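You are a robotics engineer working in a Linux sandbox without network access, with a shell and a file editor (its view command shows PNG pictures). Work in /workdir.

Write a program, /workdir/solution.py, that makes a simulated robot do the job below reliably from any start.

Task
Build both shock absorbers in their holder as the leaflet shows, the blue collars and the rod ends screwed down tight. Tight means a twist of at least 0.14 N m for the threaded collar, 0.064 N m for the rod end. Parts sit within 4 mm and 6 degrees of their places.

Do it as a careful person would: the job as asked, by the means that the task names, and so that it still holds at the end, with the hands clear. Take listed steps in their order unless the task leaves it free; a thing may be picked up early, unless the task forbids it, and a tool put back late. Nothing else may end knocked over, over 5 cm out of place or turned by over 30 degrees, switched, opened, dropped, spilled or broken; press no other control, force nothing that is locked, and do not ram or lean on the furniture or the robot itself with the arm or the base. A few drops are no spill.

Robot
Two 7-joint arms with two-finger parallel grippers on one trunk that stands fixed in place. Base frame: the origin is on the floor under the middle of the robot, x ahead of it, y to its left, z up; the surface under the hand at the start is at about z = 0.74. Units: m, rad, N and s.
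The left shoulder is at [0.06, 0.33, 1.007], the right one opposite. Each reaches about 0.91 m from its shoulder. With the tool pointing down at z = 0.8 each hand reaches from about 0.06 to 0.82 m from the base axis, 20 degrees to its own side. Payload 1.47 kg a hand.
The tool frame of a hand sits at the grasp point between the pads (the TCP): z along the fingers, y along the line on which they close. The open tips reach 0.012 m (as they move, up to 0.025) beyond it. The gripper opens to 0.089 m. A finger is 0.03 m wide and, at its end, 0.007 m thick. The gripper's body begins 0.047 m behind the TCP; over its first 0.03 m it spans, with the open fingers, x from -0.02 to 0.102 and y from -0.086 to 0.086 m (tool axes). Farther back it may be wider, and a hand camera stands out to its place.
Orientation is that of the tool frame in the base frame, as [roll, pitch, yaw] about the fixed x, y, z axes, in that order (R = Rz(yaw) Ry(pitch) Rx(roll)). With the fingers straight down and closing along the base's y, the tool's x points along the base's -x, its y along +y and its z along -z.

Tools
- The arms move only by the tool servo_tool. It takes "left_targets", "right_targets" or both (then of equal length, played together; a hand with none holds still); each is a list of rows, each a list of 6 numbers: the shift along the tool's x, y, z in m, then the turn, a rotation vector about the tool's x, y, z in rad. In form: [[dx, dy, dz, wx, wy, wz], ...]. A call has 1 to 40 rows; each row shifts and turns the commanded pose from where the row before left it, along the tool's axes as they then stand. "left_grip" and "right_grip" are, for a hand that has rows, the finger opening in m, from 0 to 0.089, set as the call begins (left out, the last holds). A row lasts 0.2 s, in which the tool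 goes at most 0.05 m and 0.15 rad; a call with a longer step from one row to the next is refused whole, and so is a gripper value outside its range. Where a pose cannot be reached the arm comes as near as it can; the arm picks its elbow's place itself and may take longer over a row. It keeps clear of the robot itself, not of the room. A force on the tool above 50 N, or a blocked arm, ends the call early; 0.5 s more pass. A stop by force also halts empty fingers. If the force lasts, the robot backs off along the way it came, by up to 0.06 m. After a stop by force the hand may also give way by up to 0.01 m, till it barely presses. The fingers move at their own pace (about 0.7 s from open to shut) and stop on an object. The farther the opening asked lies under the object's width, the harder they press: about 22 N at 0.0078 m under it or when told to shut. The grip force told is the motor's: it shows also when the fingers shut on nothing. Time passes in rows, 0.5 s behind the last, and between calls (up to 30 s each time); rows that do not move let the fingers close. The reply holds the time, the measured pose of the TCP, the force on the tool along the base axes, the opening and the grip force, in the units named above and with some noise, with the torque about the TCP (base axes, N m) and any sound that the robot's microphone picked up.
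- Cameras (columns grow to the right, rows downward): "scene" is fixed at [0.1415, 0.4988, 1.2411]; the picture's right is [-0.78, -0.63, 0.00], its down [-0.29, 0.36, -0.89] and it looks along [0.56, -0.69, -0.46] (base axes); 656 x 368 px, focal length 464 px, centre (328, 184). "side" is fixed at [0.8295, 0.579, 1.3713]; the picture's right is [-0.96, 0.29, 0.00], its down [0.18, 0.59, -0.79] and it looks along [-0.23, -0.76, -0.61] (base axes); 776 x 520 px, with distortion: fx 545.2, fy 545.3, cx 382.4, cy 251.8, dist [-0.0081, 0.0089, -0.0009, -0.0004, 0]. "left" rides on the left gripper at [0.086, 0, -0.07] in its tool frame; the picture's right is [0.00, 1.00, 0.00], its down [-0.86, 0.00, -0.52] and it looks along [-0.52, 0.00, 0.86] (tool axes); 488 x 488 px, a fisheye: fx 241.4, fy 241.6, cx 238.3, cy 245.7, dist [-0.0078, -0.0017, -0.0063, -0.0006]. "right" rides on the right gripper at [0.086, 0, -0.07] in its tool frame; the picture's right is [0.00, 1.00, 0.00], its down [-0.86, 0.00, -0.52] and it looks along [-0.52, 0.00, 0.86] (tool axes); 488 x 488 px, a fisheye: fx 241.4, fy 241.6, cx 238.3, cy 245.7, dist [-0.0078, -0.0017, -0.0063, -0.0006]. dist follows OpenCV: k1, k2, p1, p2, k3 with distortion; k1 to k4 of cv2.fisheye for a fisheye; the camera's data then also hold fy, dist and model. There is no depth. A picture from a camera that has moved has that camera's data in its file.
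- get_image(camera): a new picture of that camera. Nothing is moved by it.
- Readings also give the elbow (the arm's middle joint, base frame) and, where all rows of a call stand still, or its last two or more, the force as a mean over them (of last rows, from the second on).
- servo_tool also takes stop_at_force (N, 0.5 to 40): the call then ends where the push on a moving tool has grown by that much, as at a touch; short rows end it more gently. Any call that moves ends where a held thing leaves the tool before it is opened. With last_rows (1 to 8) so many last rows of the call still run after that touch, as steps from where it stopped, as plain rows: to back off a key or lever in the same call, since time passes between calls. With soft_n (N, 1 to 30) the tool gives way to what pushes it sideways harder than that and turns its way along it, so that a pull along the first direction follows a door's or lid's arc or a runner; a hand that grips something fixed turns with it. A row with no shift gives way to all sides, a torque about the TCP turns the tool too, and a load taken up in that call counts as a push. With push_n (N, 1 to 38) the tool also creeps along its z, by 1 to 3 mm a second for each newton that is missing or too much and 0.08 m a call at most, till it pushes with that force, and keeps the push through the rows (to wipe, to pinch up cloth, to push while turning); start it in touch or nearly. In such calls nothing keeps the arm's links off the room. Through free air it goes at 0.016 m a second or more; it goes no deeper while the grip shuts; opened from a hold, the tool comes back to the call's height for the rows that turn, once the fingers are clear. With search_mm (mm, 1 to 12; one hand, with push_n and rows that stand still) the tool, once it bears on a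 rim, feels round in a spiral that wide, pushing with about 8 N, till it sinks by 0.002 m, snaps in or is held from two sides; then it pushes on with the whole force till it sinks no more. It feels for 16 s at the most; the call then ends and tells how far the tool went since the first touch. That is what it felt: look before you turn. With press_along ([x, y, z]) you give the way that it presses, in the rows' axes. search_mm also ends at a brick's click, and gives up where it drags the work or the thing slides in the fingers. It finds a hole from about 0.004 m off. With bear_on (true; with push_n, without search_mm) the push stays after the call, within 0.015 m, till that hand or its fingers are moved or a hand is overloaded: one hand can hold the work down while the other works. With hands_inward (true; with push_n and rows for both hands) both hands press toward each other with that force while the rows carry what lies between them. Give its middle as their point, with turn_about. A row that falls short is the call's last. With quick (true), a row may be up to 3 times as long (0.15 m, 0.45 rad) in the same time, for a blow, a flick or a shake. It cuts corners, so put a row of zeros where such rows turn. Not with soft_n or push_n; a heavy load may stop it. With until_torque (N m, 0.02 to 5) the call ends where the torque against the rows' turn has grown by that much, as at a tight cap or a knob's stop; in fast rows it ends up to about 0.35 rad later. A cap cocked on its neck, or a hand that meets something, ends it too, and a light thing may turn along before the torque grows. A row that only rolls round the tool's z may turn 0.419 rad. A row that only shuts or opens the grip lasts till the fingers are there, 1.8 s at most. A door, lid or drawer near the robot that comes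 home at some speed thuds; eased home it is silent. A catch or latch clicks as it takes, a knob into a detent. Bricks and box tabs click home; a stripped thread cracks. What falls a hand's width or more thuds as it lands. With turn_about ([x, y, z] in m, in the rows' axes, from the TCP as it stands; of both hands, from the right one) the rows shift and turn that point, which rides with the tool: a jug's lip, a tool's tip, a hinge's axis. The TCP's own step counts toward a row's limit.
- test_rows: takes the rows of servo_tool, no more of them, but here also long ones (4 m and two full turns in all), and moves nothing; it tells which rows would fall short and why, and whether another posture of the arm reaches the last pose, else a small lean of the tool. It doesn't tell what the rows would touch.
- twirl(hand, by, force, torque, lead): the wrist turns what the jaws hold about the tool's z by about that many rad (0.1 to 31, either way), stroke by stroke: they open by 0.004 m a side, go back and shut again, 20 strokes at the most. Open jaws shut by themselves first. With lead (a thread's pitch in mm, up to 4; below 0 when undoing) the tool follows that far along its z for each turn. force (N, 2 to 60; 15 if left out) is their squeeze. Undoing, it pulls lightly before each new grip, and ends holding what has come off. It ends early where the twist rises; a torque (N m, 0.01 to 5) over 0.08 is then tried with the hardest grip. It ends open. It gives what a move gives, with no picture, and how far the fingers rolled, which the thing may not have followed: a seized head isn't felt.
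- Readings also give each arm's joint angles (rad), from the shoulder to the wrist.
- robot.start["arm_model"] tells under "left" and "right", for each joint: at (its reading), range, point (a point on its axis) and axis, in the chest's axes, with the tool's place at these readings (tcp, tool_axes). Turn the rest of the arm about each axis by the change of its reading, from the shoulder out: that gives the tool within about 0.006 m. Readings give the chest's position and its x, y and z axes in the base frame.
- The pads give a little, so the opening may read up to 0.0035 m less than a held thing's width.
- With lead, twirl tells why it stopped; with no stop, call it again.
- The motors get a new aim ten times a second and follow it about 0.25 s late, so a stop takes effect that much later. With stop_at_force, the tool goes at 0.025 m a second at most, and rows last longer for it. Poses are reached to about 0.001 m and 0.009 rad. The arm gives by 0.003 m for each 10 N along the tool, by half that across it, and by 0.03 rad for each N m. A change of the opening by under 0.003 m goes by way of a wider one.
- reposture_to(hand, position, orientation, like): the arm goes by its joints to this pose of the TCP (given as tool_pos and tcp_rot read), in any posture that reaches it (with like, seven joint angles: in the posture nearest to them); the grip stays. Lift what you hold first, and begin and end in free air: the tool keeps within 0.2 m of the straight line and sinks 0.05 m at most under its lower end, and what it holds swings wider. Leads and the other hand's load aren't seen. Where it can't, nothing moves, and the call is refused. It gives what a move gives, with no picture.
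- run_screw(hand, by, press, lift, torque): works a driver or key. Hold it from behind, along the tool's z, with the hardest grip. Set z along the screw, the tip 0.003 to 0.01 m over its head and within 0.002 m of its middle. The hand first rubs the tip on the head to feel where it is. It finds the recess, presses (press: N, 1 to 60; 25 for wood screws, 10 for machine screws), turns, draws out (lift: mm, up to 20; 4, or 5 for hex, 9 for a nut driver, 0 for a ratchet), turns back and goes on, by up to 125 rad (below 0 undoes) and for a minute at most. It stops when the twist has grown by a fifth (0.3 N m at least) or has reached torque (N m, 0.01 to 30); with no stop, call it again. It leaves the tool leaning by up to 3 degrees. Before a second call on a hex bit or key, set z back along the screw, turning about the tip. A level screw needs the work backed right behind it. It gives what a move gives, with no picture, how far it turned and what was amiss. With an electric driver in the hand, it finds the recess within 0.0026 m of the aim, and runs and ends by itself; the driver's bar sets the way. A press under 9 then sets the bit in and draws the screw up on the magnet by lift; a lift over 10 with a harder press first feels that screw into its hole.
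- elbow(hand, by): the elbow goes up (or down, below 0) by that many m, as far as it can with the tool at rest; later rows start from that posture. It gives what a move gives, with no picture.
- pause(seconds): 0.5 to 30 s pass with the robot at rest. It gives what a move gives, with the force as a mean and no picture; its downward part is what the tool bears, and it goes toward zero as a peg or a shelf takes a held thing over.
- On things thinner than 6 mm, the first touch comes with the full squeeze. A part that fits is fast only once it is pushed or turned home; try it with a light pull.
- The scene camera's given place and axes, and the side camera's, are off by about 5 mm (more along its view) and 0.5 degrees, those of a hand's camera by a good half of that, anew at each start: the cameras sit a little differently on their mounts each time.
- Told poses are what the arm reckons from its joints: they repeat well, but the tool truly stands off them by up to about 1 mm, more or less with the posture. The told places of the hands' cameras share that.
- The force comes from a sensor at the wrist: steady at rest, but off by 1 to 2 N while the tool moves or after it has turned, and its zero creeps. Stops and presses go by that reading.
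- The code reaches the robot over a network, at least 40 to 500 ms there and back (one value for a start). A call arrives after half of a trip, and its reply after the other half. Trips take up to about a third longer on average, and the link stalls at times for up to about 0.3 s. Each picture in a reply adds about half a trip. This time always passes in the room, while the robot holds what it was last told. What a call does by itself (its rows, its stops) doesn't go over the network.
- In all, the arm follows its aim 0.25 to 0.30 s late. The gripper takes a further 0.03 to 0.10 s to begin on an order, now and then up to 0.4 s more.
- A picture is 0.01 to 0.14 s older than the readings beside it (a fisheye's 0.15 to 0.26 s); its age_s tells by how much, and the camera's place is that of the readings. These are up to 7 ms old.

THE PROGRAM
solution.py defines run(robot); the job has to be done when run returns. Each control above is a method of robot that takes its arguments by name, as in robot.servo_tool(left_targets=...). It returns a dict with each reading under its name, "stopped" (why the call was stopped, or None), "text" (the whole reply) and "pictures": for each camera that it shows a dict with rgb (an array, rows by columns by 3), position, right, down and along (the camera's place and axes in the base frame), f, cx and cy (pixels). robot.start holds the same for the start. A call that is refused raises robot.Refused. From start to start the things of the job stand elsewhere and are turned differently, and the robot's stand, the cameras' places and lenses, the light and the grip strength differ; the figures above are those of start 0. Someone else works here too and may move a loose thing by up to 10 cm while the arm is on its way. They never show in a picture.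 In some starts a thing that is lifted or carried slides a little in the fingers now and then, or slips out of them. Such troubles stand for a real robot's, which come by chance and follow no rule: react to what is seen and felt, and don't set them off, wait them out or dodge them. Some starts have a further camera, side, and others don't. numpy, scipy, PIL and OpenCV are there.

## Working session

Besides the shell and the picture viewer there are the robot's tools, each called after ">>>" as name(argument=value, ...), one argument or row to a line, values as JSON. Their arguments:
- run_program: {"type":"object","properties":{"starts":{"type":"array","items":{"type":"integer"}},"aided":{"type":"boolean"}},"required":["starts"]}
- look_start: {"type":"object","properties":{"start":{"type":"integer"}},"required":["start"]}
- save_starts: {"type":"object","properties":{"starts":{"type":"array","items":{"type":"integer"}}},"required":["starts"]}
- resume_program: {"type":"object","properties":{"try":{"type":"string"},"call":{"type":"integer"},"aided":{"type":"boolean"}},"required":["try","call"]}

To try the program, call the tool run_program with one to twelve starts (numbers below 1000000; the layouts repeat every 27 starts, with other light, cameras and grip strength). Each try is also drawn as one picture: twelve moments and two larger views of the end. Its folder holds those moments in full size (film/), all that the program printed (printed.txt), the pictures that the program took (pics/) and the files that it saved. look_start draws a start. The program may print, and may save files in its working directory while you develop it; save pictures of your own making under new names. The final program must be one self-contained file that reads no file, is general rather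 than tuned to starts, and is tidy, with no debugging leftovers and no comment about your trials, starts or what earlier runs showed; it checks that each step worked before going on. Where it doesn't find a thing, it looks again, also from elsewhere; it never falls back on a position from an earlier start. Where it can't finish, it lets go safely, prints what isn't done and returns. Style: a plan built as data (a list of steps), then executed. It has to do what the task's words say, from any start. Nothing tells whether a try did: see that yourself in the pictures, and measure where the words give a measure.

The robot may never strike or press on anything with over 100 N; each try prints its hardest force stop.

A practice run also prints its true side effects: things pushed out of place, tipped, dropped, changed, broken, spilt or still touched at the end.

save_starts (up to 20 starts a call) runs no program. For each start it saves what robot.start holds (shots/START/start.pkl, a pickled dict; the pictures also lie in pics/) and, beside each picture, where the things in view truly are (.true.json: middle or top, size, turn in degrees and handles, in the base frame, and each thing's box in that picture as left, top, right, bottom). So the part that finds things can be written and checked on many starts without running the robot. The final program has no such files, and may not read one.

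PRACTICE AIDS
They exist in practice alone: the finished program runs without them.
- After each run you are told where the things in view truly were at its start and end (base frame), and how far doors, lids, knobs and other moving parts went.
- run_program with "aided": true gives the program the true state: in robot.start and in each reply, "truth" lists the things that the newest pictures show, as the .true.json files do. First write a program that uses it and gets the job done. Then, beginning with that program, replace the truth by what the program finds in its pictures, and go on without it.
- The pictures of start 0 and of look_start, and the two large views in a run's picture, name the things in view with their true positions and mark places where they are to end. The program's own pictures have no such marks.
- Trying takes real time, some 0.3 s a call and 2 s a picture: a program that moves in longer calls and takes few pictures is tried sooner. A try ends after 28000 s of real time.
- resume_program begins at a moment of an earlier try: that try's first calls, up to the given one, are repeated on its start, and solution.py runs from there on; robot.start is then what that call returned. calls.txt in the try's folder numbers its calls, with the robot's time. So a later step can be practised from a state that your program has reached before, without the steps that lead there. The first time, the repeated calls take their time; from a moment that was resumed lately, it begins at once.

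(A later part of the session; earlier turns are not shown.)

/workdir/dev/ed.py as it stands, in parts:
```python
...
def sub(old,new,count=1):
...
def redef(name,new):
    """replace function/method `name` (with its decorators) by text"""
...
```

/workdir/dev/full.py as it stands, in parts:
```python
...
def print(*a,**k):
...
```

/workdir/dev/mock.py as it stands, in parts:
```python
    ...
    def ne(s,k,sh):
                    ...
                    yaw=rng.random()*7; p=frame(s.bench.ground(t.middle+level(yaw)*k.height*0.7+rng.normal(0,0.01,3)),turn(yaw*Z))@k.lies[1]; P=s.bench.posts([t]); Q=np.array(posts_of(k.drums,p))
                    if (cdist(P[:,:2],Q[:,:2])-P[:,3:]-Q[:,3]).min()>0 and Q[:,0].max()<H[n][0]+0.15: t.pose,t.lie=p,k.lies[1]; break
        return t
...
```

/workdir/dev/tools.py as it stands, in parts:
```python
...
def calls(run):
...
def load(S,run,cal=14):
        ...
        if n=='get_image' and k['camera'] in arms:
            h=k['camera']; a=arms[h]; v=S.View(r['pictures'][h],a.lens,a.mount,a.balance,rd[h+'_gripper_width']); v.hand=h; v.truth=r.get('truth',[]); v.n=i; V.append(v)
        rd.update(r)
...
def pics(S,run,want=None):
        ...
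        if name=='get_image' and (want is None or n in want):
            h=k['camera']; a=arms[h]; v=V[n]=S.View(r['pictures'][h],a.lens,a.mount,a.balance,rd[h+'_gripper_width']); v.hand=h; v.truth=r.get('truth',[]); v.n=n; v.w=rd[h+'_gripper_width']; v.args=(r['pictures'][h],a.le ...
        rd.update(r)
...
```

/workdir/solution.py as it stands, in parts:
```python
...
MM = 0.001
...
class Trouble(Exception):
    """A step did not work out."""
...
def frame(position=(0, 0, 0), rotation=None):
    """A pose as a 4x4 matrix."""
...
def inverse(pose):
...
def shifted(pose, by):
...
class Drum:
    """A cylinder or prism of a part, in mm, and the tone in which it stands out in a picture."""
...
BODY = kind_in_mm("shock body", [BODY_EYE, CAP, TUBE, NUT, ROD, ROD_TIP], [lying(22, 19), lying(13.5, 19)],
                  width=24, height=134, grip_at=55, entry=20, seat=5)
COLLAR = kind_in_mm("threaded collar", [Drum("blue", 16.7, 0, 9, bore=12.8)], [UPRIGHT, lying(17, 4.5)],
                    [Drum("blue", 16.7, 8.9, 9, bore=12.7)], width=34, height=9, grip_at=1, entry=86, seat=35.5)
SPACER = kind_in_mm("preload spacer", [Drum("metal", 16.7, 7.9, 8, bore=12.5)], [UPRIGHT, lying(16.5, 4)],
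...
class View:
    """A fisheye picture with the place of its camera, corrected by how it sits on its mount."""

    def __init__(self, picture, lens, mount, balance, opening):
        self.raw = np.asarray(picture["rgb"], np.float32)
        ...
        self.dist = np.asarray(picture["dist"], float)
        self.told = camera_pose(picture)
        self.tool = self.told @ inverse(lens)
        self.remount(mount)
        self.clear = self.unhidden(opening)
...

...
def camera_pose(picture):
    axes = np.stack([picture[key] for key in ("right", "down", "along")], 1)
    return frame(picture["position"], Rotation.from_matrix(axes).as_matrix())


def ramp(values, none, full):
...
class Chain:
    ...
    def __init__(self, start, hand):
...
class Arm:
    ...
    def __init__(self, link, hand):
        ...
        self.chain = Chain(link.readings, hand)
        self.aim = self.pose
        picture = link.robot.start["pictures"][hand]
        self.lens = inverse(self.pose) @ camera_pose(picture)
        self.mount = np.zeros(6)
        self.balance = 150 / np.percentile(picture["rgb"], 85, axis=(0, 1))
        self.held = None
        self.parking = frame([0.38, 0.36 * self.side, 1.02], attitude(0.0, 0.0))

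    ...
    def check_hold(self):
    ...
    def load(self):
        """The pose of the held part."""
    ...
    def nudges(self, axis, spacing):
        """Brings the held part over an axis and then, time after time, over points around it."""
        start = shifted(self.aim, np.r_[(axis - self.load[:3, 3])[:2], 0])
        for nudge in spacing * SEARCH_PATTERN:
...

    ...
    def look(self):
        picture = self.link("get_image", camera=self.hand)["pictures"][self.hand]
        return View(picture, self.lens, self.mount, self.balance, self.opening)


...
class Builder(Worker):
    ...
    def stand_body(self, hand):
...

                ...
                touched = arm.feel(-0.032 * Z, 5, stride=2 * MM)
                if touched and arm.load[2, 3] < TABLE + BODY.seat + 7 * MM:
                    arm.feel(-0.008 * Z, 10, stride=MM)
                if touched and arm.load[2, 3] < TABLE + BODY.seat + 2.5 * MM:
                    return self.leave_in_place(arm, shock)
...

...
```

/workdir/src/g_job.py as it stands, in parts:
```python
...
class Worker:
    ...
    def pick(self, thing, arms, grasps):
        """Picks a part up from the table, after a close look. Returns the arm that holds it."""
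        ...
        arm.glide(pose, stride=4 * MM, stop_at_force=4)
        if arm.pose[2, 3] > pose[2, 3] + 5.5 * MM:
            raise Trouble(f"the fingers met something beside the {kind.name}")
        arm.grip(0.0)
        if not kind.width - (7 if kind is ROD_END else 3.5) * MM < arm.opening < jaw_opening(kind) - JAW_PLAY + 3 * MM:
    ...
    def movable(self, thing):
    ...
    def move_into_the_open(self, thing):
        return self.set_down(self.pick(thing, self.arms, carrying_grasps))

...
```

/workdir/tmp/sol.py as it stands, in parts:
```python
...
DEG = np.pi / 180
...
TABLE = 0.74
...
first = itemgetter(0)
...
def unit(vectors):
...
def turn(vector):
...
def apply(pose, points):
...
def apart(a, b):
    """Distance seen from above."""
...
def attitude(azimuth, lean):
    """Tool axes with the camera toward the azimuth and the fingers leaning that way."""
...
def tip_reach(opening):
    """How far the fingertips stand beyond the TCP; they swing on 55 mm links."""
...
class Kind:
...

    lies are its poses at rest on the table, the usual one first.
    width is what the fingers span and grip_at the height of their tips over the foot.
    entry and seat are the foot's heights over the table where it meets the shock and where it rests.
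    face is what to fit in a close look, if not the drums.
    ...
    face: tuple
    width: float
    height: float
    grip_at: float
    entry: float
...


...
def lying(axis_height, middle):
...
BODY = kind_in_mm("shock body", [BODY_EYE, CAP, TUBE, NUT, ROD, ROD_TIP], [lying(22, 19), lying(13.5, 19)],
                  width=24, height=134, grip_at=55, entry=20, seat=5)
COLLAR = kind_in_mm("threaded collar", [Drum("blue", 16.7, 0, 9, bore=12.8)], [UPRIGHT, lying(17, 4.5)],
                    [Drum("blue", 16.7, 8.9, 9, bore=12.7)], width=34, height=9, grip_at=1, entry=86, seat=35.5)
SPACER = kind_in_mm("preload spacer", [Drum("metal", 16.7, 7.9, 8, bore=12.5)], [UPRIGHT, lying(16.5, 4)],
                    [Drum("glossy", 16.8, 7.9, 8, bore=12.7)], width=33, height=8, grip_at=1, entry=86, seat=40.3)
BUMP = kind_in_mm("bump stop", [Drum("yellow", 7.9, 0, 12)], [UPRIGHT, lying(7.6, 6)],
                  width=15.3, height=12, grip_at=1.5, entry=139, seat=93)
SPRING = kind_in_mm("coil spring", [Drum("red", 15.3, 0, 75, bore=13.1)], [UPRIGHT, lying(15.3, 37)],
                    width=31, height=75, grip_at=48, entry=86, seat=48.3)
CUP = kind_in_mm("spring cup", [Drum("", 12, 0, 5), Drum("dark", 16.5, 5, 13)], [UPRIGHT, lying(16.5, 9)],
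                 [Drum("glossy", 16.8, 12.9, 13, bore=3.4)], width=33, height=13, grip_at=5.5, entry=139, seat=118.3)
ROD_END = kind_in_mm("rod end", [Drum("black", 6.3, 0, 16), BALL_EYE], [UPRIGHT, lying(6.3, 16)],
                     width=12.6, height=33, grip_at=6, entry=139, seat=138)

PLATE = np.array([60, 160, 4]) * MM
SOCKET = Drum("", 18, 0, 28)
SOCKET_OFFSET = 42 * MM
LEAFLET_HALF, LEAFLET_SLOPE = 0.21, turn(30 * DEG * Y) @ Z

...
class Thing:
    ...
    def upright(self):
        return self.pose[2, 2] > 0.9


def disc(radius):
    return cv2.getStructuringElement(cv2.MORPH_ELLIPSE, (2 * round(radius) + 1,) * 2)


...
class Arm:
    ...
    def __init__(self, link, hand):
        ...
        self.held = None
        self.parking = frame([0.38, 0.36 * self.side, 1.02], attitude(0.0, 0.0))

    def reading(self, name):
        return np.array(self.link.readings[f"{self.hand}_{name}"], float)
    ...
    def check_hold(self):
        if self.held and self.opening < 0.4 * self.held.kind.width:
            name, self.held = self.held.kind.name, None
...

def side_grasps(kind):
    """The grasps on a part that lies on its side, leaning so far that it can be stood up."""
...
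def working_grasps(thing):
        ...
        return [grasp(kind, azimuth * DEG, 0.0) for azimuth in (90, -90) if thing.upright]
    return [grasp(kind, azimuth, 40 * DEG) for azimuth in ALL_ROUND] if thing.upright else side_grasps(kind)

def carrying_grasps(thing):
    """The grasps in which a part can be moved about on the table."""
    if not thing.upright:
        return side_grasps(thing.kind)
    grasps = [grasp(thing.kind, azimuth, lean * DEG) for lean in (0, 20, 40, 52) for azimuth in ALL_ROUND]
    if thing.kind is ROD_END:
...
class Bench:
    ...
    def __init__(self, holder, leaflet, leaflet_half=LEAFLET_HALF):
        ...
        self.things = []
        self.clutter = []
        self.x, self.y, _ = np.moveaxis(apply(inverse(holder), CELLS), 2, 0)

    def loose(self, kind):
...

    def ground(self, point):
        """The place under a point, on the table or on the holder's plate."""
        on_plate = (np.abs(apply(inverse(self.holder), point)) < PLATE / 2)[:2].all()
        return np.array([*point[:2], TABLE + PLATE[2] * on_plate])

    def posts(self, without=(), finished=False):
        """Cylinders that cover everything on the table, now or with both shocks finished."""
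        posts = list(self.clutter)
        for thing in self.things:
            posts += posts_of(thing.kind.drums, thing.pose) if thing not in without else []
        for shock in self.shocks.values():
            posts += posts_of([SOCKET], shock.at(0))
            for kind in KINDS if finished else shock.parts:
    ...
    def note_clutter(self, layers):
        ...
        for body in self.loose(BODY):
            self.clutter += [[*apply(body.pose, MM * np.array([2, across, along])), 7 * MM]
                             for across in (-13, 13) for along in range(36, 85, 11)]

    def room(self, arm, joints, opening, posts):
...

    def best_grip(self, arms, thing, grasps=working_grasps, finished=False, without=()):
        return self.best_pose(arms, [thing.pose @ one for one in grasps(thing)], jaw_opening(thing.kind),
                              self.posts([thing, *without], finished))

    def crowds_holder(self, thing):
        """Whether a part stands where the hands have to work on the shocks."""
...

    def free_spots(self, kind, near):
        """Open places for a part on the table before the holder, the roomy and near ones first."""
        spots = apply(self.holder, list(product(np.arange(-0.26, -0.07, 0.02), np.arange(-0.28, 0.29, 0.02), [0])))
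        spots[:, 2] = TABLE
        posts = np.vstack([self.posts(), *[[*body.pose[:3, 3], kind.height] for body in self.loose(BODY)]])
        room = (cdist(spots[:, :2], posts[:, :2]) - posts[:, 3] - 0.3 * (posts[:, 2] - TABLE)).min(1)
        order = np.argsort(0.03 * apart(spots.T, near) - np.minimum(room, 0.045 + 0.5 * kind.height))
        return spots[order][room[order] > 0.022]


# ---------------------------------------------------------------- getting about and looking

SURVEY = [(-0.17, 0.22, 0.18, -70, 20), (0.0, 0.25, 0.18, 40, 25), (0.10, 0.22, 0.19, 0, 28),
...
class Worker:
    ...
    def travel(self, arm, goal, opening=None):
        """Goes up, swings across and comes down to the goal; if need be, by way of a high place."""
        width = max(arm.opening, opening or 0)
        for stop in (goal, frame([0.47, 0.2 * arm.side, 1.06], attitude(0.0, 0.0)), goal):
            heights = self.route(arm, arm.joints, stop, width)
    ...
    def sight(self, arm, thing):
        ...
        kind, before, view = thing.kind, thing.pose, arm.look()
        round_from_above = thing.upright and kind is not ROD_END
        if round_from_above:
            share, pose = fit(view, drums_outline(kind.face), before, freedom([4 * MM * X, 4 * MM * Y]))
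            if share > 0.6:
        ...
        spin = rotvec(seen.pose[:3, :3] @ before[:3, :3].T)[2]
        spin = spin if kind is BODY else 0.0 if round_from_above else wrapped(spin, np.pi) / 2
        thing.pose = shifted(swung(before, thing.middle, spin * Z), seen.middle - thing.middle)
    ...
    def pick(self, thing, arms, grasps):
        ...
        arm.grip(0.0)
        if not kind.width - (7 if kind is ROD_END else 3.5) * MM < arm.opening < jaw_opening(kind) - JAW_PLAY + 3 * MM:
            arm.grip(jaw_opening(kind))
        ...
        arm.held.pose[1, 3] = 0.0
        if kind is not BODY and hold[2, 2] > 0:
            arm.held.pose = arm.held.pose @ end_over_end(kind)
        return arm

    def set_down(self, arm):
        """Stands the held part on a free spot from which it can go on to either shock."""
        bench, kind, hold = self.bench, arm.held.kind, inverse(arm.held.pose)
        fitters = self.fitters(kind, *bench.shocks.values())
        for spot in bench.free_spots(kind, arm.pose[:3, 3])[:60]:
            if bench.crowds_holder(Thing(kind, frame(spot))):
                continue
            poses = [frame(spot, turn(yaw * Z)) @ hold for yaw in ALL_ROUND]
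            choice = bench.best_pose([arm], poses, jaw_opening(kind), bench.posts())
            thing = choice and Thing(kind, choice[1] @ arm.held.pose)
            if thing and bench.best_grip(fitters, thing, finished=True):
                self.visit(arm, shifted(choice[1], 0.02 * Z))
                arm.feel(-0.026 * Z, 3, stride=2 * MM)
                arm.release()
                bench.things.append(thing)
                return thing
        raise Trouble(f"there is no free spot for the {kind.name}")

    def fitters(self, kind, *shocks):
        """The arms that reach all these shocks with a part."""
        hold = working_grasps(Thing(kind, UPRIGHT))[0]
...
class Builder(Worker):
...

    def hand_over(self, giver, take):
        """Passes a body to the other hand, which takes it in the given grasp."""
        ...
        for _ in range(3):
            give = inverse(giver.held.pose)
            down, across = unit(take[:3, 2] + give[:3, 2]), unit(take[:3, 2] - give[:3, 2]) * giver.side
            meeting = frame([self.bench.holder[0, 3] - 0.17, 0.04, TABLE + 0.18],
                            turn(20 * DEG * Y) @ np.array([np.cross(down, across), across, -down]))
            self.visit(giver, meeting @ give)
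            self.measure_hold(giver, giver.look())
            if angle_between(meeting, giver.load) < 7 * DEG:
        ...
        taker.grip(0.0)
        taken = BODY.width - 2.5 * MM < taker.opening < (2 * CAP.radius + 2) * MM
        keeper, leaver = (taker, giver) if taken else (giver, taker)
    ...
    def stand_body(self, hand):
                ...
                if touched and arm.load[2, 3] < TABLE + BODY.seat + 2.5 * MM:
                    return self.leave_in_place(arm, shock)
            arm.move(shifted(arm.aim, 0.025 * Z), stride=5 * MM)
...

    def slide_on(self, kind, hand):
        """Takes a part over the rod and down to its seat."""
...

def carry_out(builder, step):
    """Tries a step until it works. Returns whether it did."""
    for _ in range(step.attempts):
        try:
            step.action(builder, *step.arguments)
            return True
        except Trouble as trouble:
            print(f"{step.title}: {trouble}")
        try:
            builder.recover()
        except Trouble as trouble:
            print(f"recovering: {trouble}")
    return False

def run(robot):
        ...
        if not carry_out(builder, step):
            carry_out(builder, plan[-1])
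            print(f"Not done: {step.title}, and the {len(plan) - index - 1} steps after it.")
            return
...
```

```bash
cd /workdir && cp solution.py keep/v029.py && cat > tmp/e.py <<'E'
from ed import *
# 3 aim after swing
sub('''        self.aim = self.pose
        self.check_hold()
        if stopped:
            raise Trouble(f"the {self.hand} arm was stopped''','''        self.aim = self.pose if stopped else goal
        self.check_hold()
        if stopped:
            raise Trouble(f"the {self.hand} arm was stopped''')
sub('''        start = shifted(self.aim, np.r_[(axis - self.load[:3, 3])[:2], 0])''',
    '''        foot = (self.load + self.aim @ self.held.pose)[:3, 3] / 2
        start = shifted(self.aim, np.r_[(axis - foot)[:2], 0])''')
# 4 view.tool
sub("def __init__(self, picture, lens, mount, balance, opening):","def __init__(self, picture, tool, mount, balance, opening):")
sub('''        self.told = camera_pose(picture)
        self.tool = self.told @ inverse(lens)
''','''        axes = np.stack([picture[key] for key in ("right", "down", "along")], 1)
        self.told = frame(picture["position"], Rotation.from_matrix(axes).as_matrix())
        self.tool = tool
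''')
redef('camera_pose','')
sub('''        picture = link.robot.start["pictures"][hand]
        self.lens = inverse(self.pose) @ camera_pose(picture)
        self.mount = np.zeros(6)
        self.balance = 150 / np.percentile(picture["rgb"], 85, axis=(0, 1))
''','''        self.mount = np.zeros(6)
        self.balance = 150 / np.percentile(link.readings["pictures"][hand]["rgb"], 85, axis=(0, 1))
''')
sub("View(picture, self.lens,","View(picture, self.pose,")
# 5
sub('[Drum("blue", 16.7, 8.9, 9, bore=12.7)]','[Drum("blue", 16.8, 8.9, 9, bore=12.1)]')
# 6
sub("TABLE + BODY.seat + 7 * MM","TABLE + BODY.seat + 9 * MM")
sub("TABLE + BODY.seat + 2.5 * MM","TABLE + BODY.seat + 4.5 * MM")
E
./py tmp/e.py; for r in 43 45 46 47 49 50 51 54; do for s in right left; do ./st 029_start$r "stand the $s body" "saf=(5|10) .*l(3|4)|hold" | tail -n 6 | cut -c1-150 | grep -E "saf=10|hold.*, 7[0-9][0-9]" | sed -E 's/.*(err[^]]*\]).*/\1/; s/.*saf=10 p\[[^,]*,[^,]*,([0-9.]*)\].*(F[^]]*\]).*/\1 \2/' | tr '\n' ' '; echo -n " | "; done; echo; done
```

```text
err[1.2, -0.6, -1.9] 827.1 F[0.3,2.8,9.3]  | 832.9 F[-0.1,-0.6,0.5] err[-0.7, 1.6, 0.3] 832.1 F[0.0,0.8,0.4]  | 
err[0.3, 0.4, -1.0] 828.2 F[0.3,-0.7,1.1]  | err[0.2, -0.4, -0.9] 829.0 F[-1.4,-3.1,4.8]  | 
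err[-0.5, -1.2, -2.0] 827.3 F[1.2,-2.1,-0.1]  | err[-2.7, 0.3, -3.1] 827.3 F[-2.4,-2.3,4.8]  | 
err[-1.1, -0.8, -1.5] 828.2 F[0.3,0.3,0.3]  | err[0.4, 0.4, -1.4] 829.0 F[0.6,0.3,0.7]  | 
err[-0.5, -0.3, -2.2] 827.4 F[-0.5,0.9,0.4]  | err[-1.4, -0.9, -2.6] 826.8 F[0.0,-0.4,-0.5]  | 
err[-0.5, -0.2, -2.1] 828.2 F[-1.9,1.4,3.6]  | err[0.5, 0.4, -2.6] 827.6 F[-0.5,-0.5,0.8]  | 
err[-0.3, -0.5, -2.2] 827.6 F[-3.0,-1.3,2.5]  | err[-1.4, 0.3, -0.1] 829.5 F[-2.0,-1.3,4.7]  | 
err[-0.1, 0.1, -2.2] 828.2 F[-4.3,0.8,8.8]  | err[-0.3, 0.4, -0.5] 828.8 F[-2.1,-1.2,2.9]  | 
```

```bash
cd /workdir && cat > tmp/e.py <<'E'
from ed import *
sub("TABLE + BODY.seat + 9 * MM","TABLE + BODY.seat + 8 * MM")
# kinds: narrowest
sub('''    width is what the fingers span and grip_at the height of their tips over the foot.
''','''    width is what the fingers usually span, narrowest the least, and grip_at the height of their tips over the foot.
''')
sub("    width: float\n","    width: float\n    narrowest: float\n")
sub("width=24, height=134","width=24, narrowest=21, height=134")
sub('''bore=12.1)], width=34, height=9,''','''bore=12.1)],
                    width=34, narrowest=30, height=9,''')
sub('''bore=12.7)], width=33, height=8,''','''bore=12.7)],
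                    width=33, narrowest=29, height=8,''')
sub("width=15.3, height","width=15.3, narrowest=11.5, height")
sub("width=31, height","width=31, narrowest=27, height")
sub('''bore=3.4)], width=33, height=13,''','''bore=3.4)],
                 width=33, narrowest=29, height=13,''')
sub("width=12.6, height","width=12.6, narrowest=5.5, height")
sub("self.opening < 0.4 * self.held.kind.width","self.opening < self.held.kind.narrowest")
sub("kind.width - (7 if kind is ROD_END else 3.5) * MM < arm.opening","kind.narrowest < arm.opening")
sub("BODY.width - 2.5 * MM < taker.opening","BODY.narrowest < taker.opening")

# rests and plates
sub('''PLATE = np.array([60, 160, 4]) * MM
''','''PLATE = np.array([60, 160, 4]) * MM
REST = np.array([64, 38, 3]) * MM
REST_POSTS = [(x, y, 24 if abs(y) > 10 else 10) for x in (-22, 22) for y in range(-15, 16, 6)]
''')
sub('''        self.clutter = []
''','''        self.clutter = []
        self.plates = [(holder, PLATE)]
''')
redef('ground','''
    def ground(self, point):
        """The place under a point: on the table, on the holder's plate or on that of a rest."""
        heights = [size[2] for pose, size in self.plates if (np.abs(apply(inverse(pose), point)) < size / 2)[:2].all()]
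        return np.array([*point[:2], TABLE + max(heights, default=0)])

    def ledges(self, thing):
        """Posts for those plates that rise above the ground under a part."""
        return [[*point, 5 * MM] for pose, (x, y, z) in self.plates if TABLE + z > self.ground(thing.middle)[2] + MM
                for point in apply(pose, box_points([(5 * MM - side / 2, side / 2 - 5 * MM) for side in (x, y)]
                                                    + [(z, z)], 0.01))]
''')
sub('''            self.clutter += [[*apply(body.pose, MM * np.array([2, across, along])), 7 * MM]
                             for across in (-13, 13) for along in range(36, 85, 11)]
''','''            rest = body.pose @ inverse(lying(22, 53))
            self.plates.append((rest, REST))
            self.clutter += [[*point, 3.5 * MM] for point in apply(rest, MM * np.array(REST_POSTS))]
''')
redef('best_grip','''
    def best_grip(self, arms, thing, grasps=working_grasps, finished=False, without=()):
        posts = np.vstack([self.posts([thing, *without], finished), *self.ledges(thing)])
        return self.best_pose(arms, [thing.pose @ one for one in grasps(thing)], jaw_opening(thing.kind), posts)
''')
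redef('free_spots','''
    def free_spots(self, kind, near):
        """Open places for a part on the table before the holder, the roomy and near ones first."""
        spots = apply(self.holder, list(product(np.arange(-0.26, -0.07, 0.02), np.arange(-0.28, 0.29, 0.02), [0])))
        spots[:, 2] = TABLE
        posts = np.vstack([self.posts(), [*near[:2], TABLE, 0.01],
                           *[[*pose[:3, 3], REST[0] / 2] for pose, _ in self.plates],
                           *[[*thing.pose[:3, 3], kind.height] for thing in self.things if not thing.upright]])
        room = (cdist(spots[:, :2], posts[:, :2]) - posts[:, 3] - 0.3 * (posts[:, 2] - TABLE)).min(1)
        order = np.argsort(0.03 * apart(spots.T, near) - np.minimum(room, 0.045 + 0.5 * kind.height))
        return spots[order][room[order] > 0.022]
''')
redef('side_grasps','''
def side_grasps(thing):
    """The grasps on a part that lies on its side, leaning so far that it can be stood up."""
    kind, grasps = thing.kind, []
    for lean in np.array([53, 60]) * DEG:
        axes = attitude(np.pi, lean)
        under_axis = min(kind.width / 2 - 1.5 * MM, 0.027 * np.cos(lean)) / np.cos(lean)
        along = max(kind.grip_at, min(MM + (0.03 - under_axis) * np.sin(lean), kind.height - 8 * MM))
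        grasps.append(frame(along * Z - axes @ [0.015 - under_axis, 0, tip_reach(kind.width)], axes))
    return grasps + [end_over_end(kind) @ one for one in grasps if kind not in (CUP, ROD_END)]


def top_grasps(thing):
    """The grasps on a part that lies on its side, in which it can only be laid down elsewhere."""
    prone = replace(thing.kind, grip_at=max(MM, thing.kind.width / 2 - 9 * MM))
    return [inverse(thing.lie) @ grasp(prone, azimuth, lean) for azimuth in (0, np.pi) for lean in (0, 20 * DEG)]
''')
sub("if thing.upright else side_grasps(kind)","if thing.upright else side_grasps(thing)")
sub("        return side_grasps(thing.kind)\n","        return side_grasps(thing)\n")
sub("if kind is not BODY and hold[2, 2] > 0:","if kind is not BODY and hold[2, 2] > 0.4:")
redef('set_down','''
    def set_down(self, arm):
        """Puts the held part on a free spot from which it can go on, upright if the grasp allows."""
        bench, kind, hold = self.bench, arm.held.kind, inverse(arm.held.pose)
        lie, grasps = (UPRIGHT, working_grasps) if hold[2, 2] < -0.4 else (arm.held.lie, side_grasps)
        fitters = self.fitters(kind, *bench.shocks.values())
        for spot in bench.free_spots(kind, arm.pose[:3, 3])[:60]:
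            if bench.crowds_holder(Thing(kind, frame(spot))):
                continue
            poses = [frame(spot, turn(yaw * Z)) @ lie @ hold for yaw in ALL_ROUND]
            choice = bench.best_pose([arm], poses, jaw_opening(kind), bench.posts())
            thing = choice and Thing(kind, choice[1] @ arm.held.pose, lie)
            if thing and bench.best_grip(fitters, thing, grasps, finished=True):
                self.visit(arm, shifted(choice[1], 0.02 * Z))
                arm.feel(-0.026 * Z, 3, stride=2 * MM)
                arm.release()
                bench.things.append(thing)
                return thing
        raise Trouble(f"there is no free spot for the {kind.name}")
''')
redef('movable','''
    def way_to_move(self, thing, without=()):
        """The best sort of grasp for which there is room round a part, or None."""
        sorts = ([working_grasps] if thing.kind is BODY else [carrying_grasps] if thing.upright
                 else [side_grasps, top_grasps])
        return next((sort for sort in sorts if self.bench.best_grip(self.arms, thing, sort, without=without)), None)
''')
E
./py tmp/e.py; grep -n "movable\|move_into_the_open" src/*.py
```

```text
src/g_job.py:207:    def move_into_the_open(self, thing):
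src/g_job.py:225:            movable = [one for one in around if self.movable(one)]
src/g_job.py:226:            helpful = [one for one in movable if one is thing or bench.best_grip(arms, thing, without=[one])]
src/g_job.py:227:            for one in (helpful + movable)[:1]:
src/g_job.py:228:                moved = self.move_into_the_open(one)
src/g_job.py:241:        return (shut_in or bench.crowds_holder(thing)) and self.movable(thing)
src/g_job.py:247:                self.move_into_the_open(thing)
```

```bash
cd /workdir && cat > tmp/e.py <<'E'
from ed import *
redef('way_to_move','''
    def way_to_move(self, thing, without=()):
        """The best sort of grasp for carrying for which there is room round a part, or None."""
        sorts = [] if thing.kind is BODY else [carrying_grasps] if thing.upright else [side_grasps, top_grasps]
        return next((sort for sort in sorts if self.bench.best_grip(self.arms, thing, sort, without=without)), None)
''')
sub('''    """The grasps in which a part can be moved about on the table."""
    if not thing.upright:
        return side_grasps(thing)
''','''    """The grasps in which an upright part can be moved about on the table."""
''')
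sub("self.pick(thing, self.arms, carrying_grasps)","self.pick(thing, self.arms, self.way_to_move(thing))")
sub("and self.movable(thing)","and self.way_to_move(thing)")
redef('free_up','''
    def blockers(self, thing, arms):
        """The fewest neighbours without which a part could be gripped; none if they are not to blame."""
        def free(without):
            return self.bench.best_grip(arms, thing, without=without) or self.way_to_move(thing, without)

        def distance(one):
            return apart(one.middle, thing.pose[:3, 3])

        around = {one for one in self.bench.things if one is not thing and distance(one) < 0.16}
        if not free(around):
            return []
        for one in sorted(around, key=distance, reverse=True):
            if free(around - {one}):
                around.remove(one)
        return sorted(around, key=distance)

    def free_up(self, thing, arms):
        """Moves a part, or those that shut it in, until it can be gripped for its shock. Returns the part."""
        for _ in range(5):
            if self.bench.best_grip(arms, thing):
                break
            if self.way_to_move(thing):
                thing = self.move_into_the_open(thing)
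                continue
            blocker = next(filter(self.way_to_move, self.blockers(thing, arms)), None)
            if blocker is None:
                break
            self.move_into_the_open(blocker)
        return thing
''')
sub('''        if arm.pose[2, 3] > pose[2, 3] + 5.5 * MM:
            raise Trouble(f"the fingers met something beside the {kind.name}")
''','''        if arm.pose[2, 3] > pose[2, 3] + (2 if kind.height < 0.02 and grasps is working_grasps else 5.5) * MM:
            thing.hemmed_in = True
            raise Trouble(f"the fingers met something beside the {kind.name}")
''')
E
grep -n "def recover" -A 10 src/g_job.py; ./st 029_start50 "stand the right body" "PRINT|repos" | cut -c1-150 | head -40
```

```text
249:    def recover(self):
250-        """Lifts the hands clear after a mishap and puts a held part back on the table."""
251-        for arm in self.arms:
252-            if arm.pose[2, 3] < TABLE + 0.19:
253-                arm.glide(at_least(arm.aim, 0.2), stride=0.01)
254-        for arm in self.arms:
255-            if arm.held and arm.held.kind is not BODY:
256-                self.set_down(arm)
257-
258-    def clear_hands(self):
259-        """Lowers whatever is still held until it rests, lets go and takes the hands away."""
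66 repos l  p[379.4,360.0,1019.4] az0.3 l0.1 F[0.6,0.1,-0.1] w24.8/0.0
67 repos r  p[538.2,-240.5,821.9] az11.7 l0.3 F[-0.4,0.0,0.0] w43.6/0.1
# PRINT stand the right body: the shock body has slipped out of the right hand
76 repos r  p[459.3,-280.0,920.3] az70.0 l20.1 F[0.5,0.1,0.3] w0.0/17.9
78 repos r  p[629.7,-310.4,920.1] az-40.0 l24.9 F[0.0,0.0,-0.2] w0.0/18.4
80 repos r  p[730.0,-280.2,929.5] az0.1 l27.9 F[-0.1,-0.4,0.0] w0.0/18.5
82 repos r  p[680.1,-140.1,940.4] az29.7 l24.9 F[0.3,0.1,0.1] w0.0/18.3
84 repos r  p[549.6,-90.1,869.9] az-50.2 l14.9 F[0.0,0.3,-0.2] w0.0/17.9
86 repos r  p[479.4,-119.9,900.1] az79.9 l37.9 F[0.2,0.1,0.0] w0.0/18.1
88 repos r  p[518.3,-255.7,813.6] az22.6 l0.1 F[0.2,0.0,0.1] w0.0/17.5
95 repos r  p[465.3,30.4,934.0] az89.1 l66.7 F[0.8,0.0,-0.7] w27.5/27.9
97 repos l  p[503.7,147.6,1029.2] az-87.5 l61.3 F[-0.5,-0.3,-0.2] w24.8/0.1
106 repos r  p[379.3,-359.9,1020.0] az-0.2 l0.1 F[0.2,0.6,0.1] w49.7/0.1
107 repos l  p[546.6,82.9,880.9] az-28.2 l7.0 F[-0.4,0.6,0.1] w23.6/27.7
108 repos l  p[621.2,-102.3,919.8] az2.8 l40.0 F[0.2,0.5,0.0] w23.6/27.9
# PRINT stand the right body: the body did not go into its socket
145 repos l  p[470.2,200.2,1060.5] az0.3 l0.1 F[0.2,0.0,-0.9] w23.6/27.7
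# PRINT stand the right body: the left hand has no clear way
146 repos l  p[440.3,101.3,977.0] az150.5 l37.5 F[0.3,-0.4,-0.7] w23.6/27.9
148 repos r  p[490.6,0.2,1001.9] az118.4 l37.6 F[0.7,0.0,0.1] w49.7/0.1
157 repos l  p[379.5,359.9,1019.9] az0.1 l0.3 F[0.3,0.6,0.1] w49.7/0.1
158 repos r  p[465.7,30.5,934.2] az89.0 l66.8 F[0.3,0.0,0.3] w27.5/28.0
160 repos l  p[499.0,154.8,1019.8] az-88.4 l65.4 F[0.3,-0.2,-0.3] w49.7/0.0
169 repos r  p[379.8,-359.9,1020.2] az0.0 l0.1 F[-1.0,0.2,0.0] w49.7/0.0
170 repos l  p[531.3,74.8,899.5] az-31.9 l12.5 F[0.5,0.5,0.0] w23.6/28.1
171 repos l  p[621.0,-102.4,989.7] az3.1 l40.0 F[0.0,-0.1,-0.7] w23.6/27.9
# PRINT stand the right body: the body did not go into its socket
208 repos l  p[552.3,90.8,954.6] az-63.9 l7.3 F[0.2,0.0,-0.9] w23.6/28.3
209 repos l  p[438.5,87.2,1080.0] az-133.1 l55.9 F[-0.2,-0.2,-1.3] w23.6/28.1
212 repos r  p[475.4,-32.2,981.0] az111.4 l56.1 F[-0.2,-0.3,0.0] w49.7/0.0
221 repos l  p[380.1,359.3,1020.1] az0.2 l0.2 F[0.1,0.3,0.2] w50.0/0.1
222 repos r  p[466.0,31.3,934.8] az88.7 l66.5 F[0.3,0.0,0.0] w27.5/27.4
224 repos l  p[504.0,151.5,1022.5] az-90.2 l65.1 F[0.2,-0.3,-0.3] w49.7/0.0
233 repos r  p[379.7,-360.2,1020.3] az0.1 l0.1 F[-0.4,0.4,-0.1] w49.7/0.0
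234 repos l  p[535.2,83.1,882.8] az-30.2 l10.2 F[0.3,0.4,0.1] w23.6/28.1
235 repos l  p[620.7,-102.2,950.2] az3.2 l39.8 F[0.2,-0.1,0.2] w23.6/28.3
```

```bash
cd /workdir && ./py - <<'E'
s=open('tmp/e.py').read()
s=s[:s.index("sub('''        if arm.pose[2, 3] > pose[2, 3] + 5.5")]
open('tmp/e.py','w').write(s)
E
./py tmp/e.py && cat > tmp/e.py <<'E'
from ed import *
sub('''        if arm.pose[2, 3] > pose[2, 3] + 5.5 * MM:
            raise Trouble(f"the fingers met something beside the {kind.name}")
''','''        short = arm.pose[2, 3] - pose[2, 3]
        if short > 5.5 * MM:
            if thing.round_from_above:
                self.bench.clutter += [[*apply(arm.pose, [0, side * (arm.opening / 2 + 4 * MM), 0.02]), 3 * MM]
                                       for side in (1, -1)]
            raise Trouble(f"the fingers met something beside the {kind.name}")
''')
sub('''            arm.held.pose = arm.held.pose @ end_over_end(kind)
        return arm
''','''            arm.held.pose = arm.held.pose @ end_over_end(kind)
        if grasps is working_grasps and short > kind.height / 4:
            raise Trouble(f"the fingers hold the {kind.name} too high up")
        return arm
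''')
sub('''        return self.pose[2, 2] > 0.9
''','''        return self.pose[2, 2] > 0.9

    @property
    def round_from_above(self):
        return self.upright and self.kind is not ROD_END
''')
sub('''        round_from_above = thing.upright and kind is not ROD_END
        if round_from_above:
''','''        if thing.round_from_above:
''')
sub("0.0 if round_from_above else","0.0 if thing.round_from_above else")
sub("    return [grasp(kind, azimuth, 40 * DEG) for azimuth in ALL_ROUND] if thing.upright else side_grasps(thing)",
    "    return [grasp(kind, azimuth, 40 * DEG) for azimuth in ALL_ROUND if thing.upright]")
redef('free_up','''
    def free_up(self, thing, arms):
        """Moves a part, or those that shut it in, until it can be gripped for its shock. Returns the part.

        One that has strayed may lean on something, so it is set down anew in any case.
        """
        for _ in range(5):
            ready = self.bench.best_grip(arms, thing)
            if (thing.strayed or not ready) and self.way_to_move(thing):
                thing = self.move_into_the_open(thing)
                continue
            blocker = None if ready else next(filter(self.way_to_move, self.blockers(thing, arms)), None)
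            if blocker is None:
                break
            self.move_into_the_open(blocker)
        return thing
''')
sub('''        for arm in self.arms:
            if arm.pose[2, 3] < TABLE + 0.19:
''','''        for arm in self.arms:
            if not arm.held and arm.reading("finger_force") > 5:
                arm.release()
            if arm.pose[2, 3] < TABLE + 0.19:
''')
redef('slide_on','''
    def guide_down(self, arm, shock):
        """Feels the held part on to the shock and lowers it to its seat."""
        kind = arm.held.kind
        for axis in arm.nudges(self.centre_on_nut(arm, shock) if kind.entry < 0.13 else shock.rod, 1.05 * MM):
            if self.lower(arm, kind.entry - 9 * MM, 1.3 * MM) < kind.entry - 7 * MM:
                break
        else:
            raise Trouble(f"the {kind.name} did not go on")
        for nudge in MM * SEARCH_PATTERN[1:]:
            if self.lower(arm, kind.seat - 6 * MM, 2.5 * MM) < kind.seat + 3 * MM:
                return
            arm.move(shifted(arm.aim, np.r_[(axis + nudge - arm.load[:3, 3])[:2], 2 * MM]))
        raise Trouble(f"the {kind.name} did not go down")

    def fell_into_place(self, arm, kind, seated):
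        """Feels whether a part that slipped on the shock has come to its seat, after a squeeze that may free it."""
        for height in (kind.entry - kind.seat - 2 * MM, 2 * MM):
            arm.grip(jaw_opening(kind))
            if arm.glide(shifted(seated, height * Z), stride=4 * MM, stop_at_force=4):
                return False
            arm.grip(kind.narrowest - 2 * MM)
        return arm.opening > kind.narrowest

    def slide_on(self, kind, hand):
        """Takes a part over the rod and down to its seat."""
        shock = self.bench.shocks[hand]
        arm = self.fetch(kind, shock, self.fitters(kind, shock))
        poses = [shock.at(kind.seat, yaw) @ inverse(arm.held.pose) for yaw in ALL_ROUND]
        choice = self.bench.best_pose([arm], poses, jaw_opening(kind), self.bench.posts_around(shock))
        if choice is None:
            raise Trouble(f"there is no room to fit the {kind.name}")
        self.line_up(arm, shock, choice[1])
        try:
            self.guide_down(arm, shock)
        except Trouble:
            if arm.held or not self.fell_into_place(arm, kind, choice[1]):
                raise
        self.leave_in_place(arm, shock, kind)
''')
redef('leave_in_place','''
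    def leave_in_place(self, arm, shock, kind):
        shock.parts.append(kind)
        arm.release()
        arm.rise(0.18)
''')
sub("return self.leave_in_place(arm, shock)","return self.leave_in_place(arm, shock, BODY)")
sub('''    def hand_over(self, giver, take):''','''    def meeting_place(self, giver, take):
        """A pose for the held body in the air, where both hands reach it from their own sides."""
        give, taker = inverse(giver.held.pose), self.other(giver)
        down, across = unit(take[:3, 2] + give[:3, 2]), unit(take[:3, 2] - give[:3, 2]) * giver.side
        for yaw, tilt, y in product((0, 15, -15), (20, 10, 30, 0), (0.04, -0.02)):
            meeting = frame([self.bench.holder[0, 3] - 0.17, y, TABLE + 0.18],
                            turn(yaw * DEG * Z) @ turn(tilt * DEG * Y) @ [np.cross(down, across), across, -down])
            if all(self.route(arm, arm.chain.posture(arm.perch), meeting @ hold, 0.05)
                   for arm, hold in ((giver, give), (taker, take), (taker, take @ frame(-0.08 * Z)))):
                return meeting
        raise Trouble("the hands cannot meet")

    def hand_over(self, giver, take):''')
sub('''            give = inverse(giver.held.pose)
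            down, across = unit(take[:3, 2] + give[:3, 2]), unit(take[:3, 2] - give[:3, 2]) * giver.side
            meeting = frame([self.bench.holder[0, 3] - 0.17, 0.04, TABLE + 0.18],
                            turn(20 * DEG * Y) @ np.array([np.cross(down, across), across, -down]))
            self.visit(giver, meeting @ give)
''','''            meeting = self.meeting_place(giver, take)
            self.visit(giver, meeting @ inverse(giver.held.pose))
''')
sub("(goal, frame([0.47, 0.2 * arm.side, 1.06], attitude(0.0, 0.0)), goal)","(goal, arm.perch, goal)")
sub('''1.02], attitude(0.0, 0.0))
''','''1.02], attitude(0.0, 0.0))
        self.perch = frame([0.47, 0.2 * self.side, 1.06], attitude(0.0, 0.0))
''')
sub("by way of a high place","by way of the arm's perch")
redef('carry_out','''
def carry_out(builder, step):
    """Tries a step until it works. Returns whether it did."""
    for attempt in range(step.attempts):
        try:
            if attempt:
                builder.recover()
            step.action(builder, *step.arguments)
            return True
        except (Trouble, ValueError) as trouble:
            print(f"{step.title}: {trouble}")
    return False
''')
sub('''            carry_out(builder, plan[-1])
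''','''            for last in (Step("put down what is held", Builder.recover, attempts=2), plan[-1]):
                carry_out(builder, last)
''')
E
./py tmp/e.py; sed -i "s/^        s.lens=.*//; s/a.lens,a.mount,a.balance,rd\[h+'_gripper_width'\]/toolpose(S,rd,h),a.mount,a.balance,rd[h+'_gripper_width']/; s/a.lens,a.mount,a.balance,v.w/v.tool,a.mount,a.balance,v.w/" dev/tools.py; cat >> dev/tools.py <<'E'
def toolpose(S,rd,h): return S.frame(rd[h+'_tool_pos'],S.Rotation.from_euler('xyz',rd[h+'_tcp_rot']).as_matrix())
E
time ./mockall
```

```text
0 ok 4; 2 ok 1; 4 ok 1; 6 ok 2; 8 ok 1; 10 ok 2; 12 ok 2; 14 ok 3; 16 ok 3; 18 ok 2; 20 ok 1; 22 ok 3; 24 ok 2; 26 ok 1; 1 ok 1; 3 ok 1; 5 ok 3; 7 ok 3; 9 ok 1; 11 ok 3; 13 ok 1; 15 ok 3; 17 ok 1; 19 ok 4; 21 ok 2; 23 ok 2; 25 ok 2; 
real	2m55.796s
user	5m38.085s
sys	0m0.458s
```

```bash
cd /workdir && sed -i 's/t.pose,t.lie=p,k.lies\[1\]; break/t.pose,t.lie,t.strayed=p,k.lies[1],True; break/' dev/mock.py && (MODE=top nohup ./mockall > tmp/top.txt 2>&1 &) ; cat > tmp/e.py <<'E'
from tools import *
for run,name in (('025_start0','body'),('026_start12','spring'),('026_start7','spring'),('027_start35','spring'),('028_start37','body'),('029_start50','body'),('029_start54','spacer')):
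    C=calls(run); last=None; held=False; out=False
    for i,(n,k,r) in enumerate(C):
        h=k.get('hand') or ('left' if 'left_targets' in k else 'right')
        if 'clock' in r and i:
            w=r[h+'_gripper_width']
            if held==h and w<0.002 and h+'_grip' not in k and not out: out=i; print(run,i,'at',r[h+'_tool_pos'],r.get('sound'),[l for l in r['text'].split('\n') if 'thud' in l or 'sound' in l])
            held=h if r[h+'_finger_force']>15 and w>0.005 else False
        if out and n=='get_image':
            print('   ',[(t['centre'],t['yaw'],t['tilt']) for t in r.get('truth',[]) if name in t['name'] and 'cup' not in t['name']]); break
E
./py tmp/e.py
```

```text
025_start0 83 at [0.6261, -0.2698, 0.954] None []
    [([0.711, 0.054, 0.762], -110.0, 90), ([0.675, -0.271, 0.76], -95.0, 94)]
026_start12 565 at [0.4607, -0.051, 0.8654] None []
    [([0.631, -0.019, 0.826], 8.0, 0), ([0.344, -0.044, 0.756], 133.0, 90)]
026_start7 627 at [0.4819, -0.1138, 0.883] None []
    [([0.422, -0.088, 0.756], -121.0, 90), ([0.63, -0.119, 0.826], -61.0, 0)]
027_start35 347 at [0.4533, -0.0193, 0.9126] None []
    [([0.46, -0.025, 0.777], 63.0, 0), ([0.521, -0.505, 0.777], -106.0, 0)]
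028_start37 98 at [0.5623, 0.024, 0.8607] None []
    [([0.605, 0.017, 0.76], -102.0, 95), ([0.63, -0.068, 0.812], 87.0, 0)]
029_start50 74 at [0.5382, -0.2418, 0.8908] None []
    [([0.51, -0.042, 0.762], -111.0, 90), ([0.57, -0.232, 0.761], -62.0, 82)]
029_start54 384 at [0.6644, -0.2048, 0.8948] None []
    [([0.68, -0.068, 0.784], 143.0, 0), ([0.667, -0.251, 0.747], -33.0, 12)]
```

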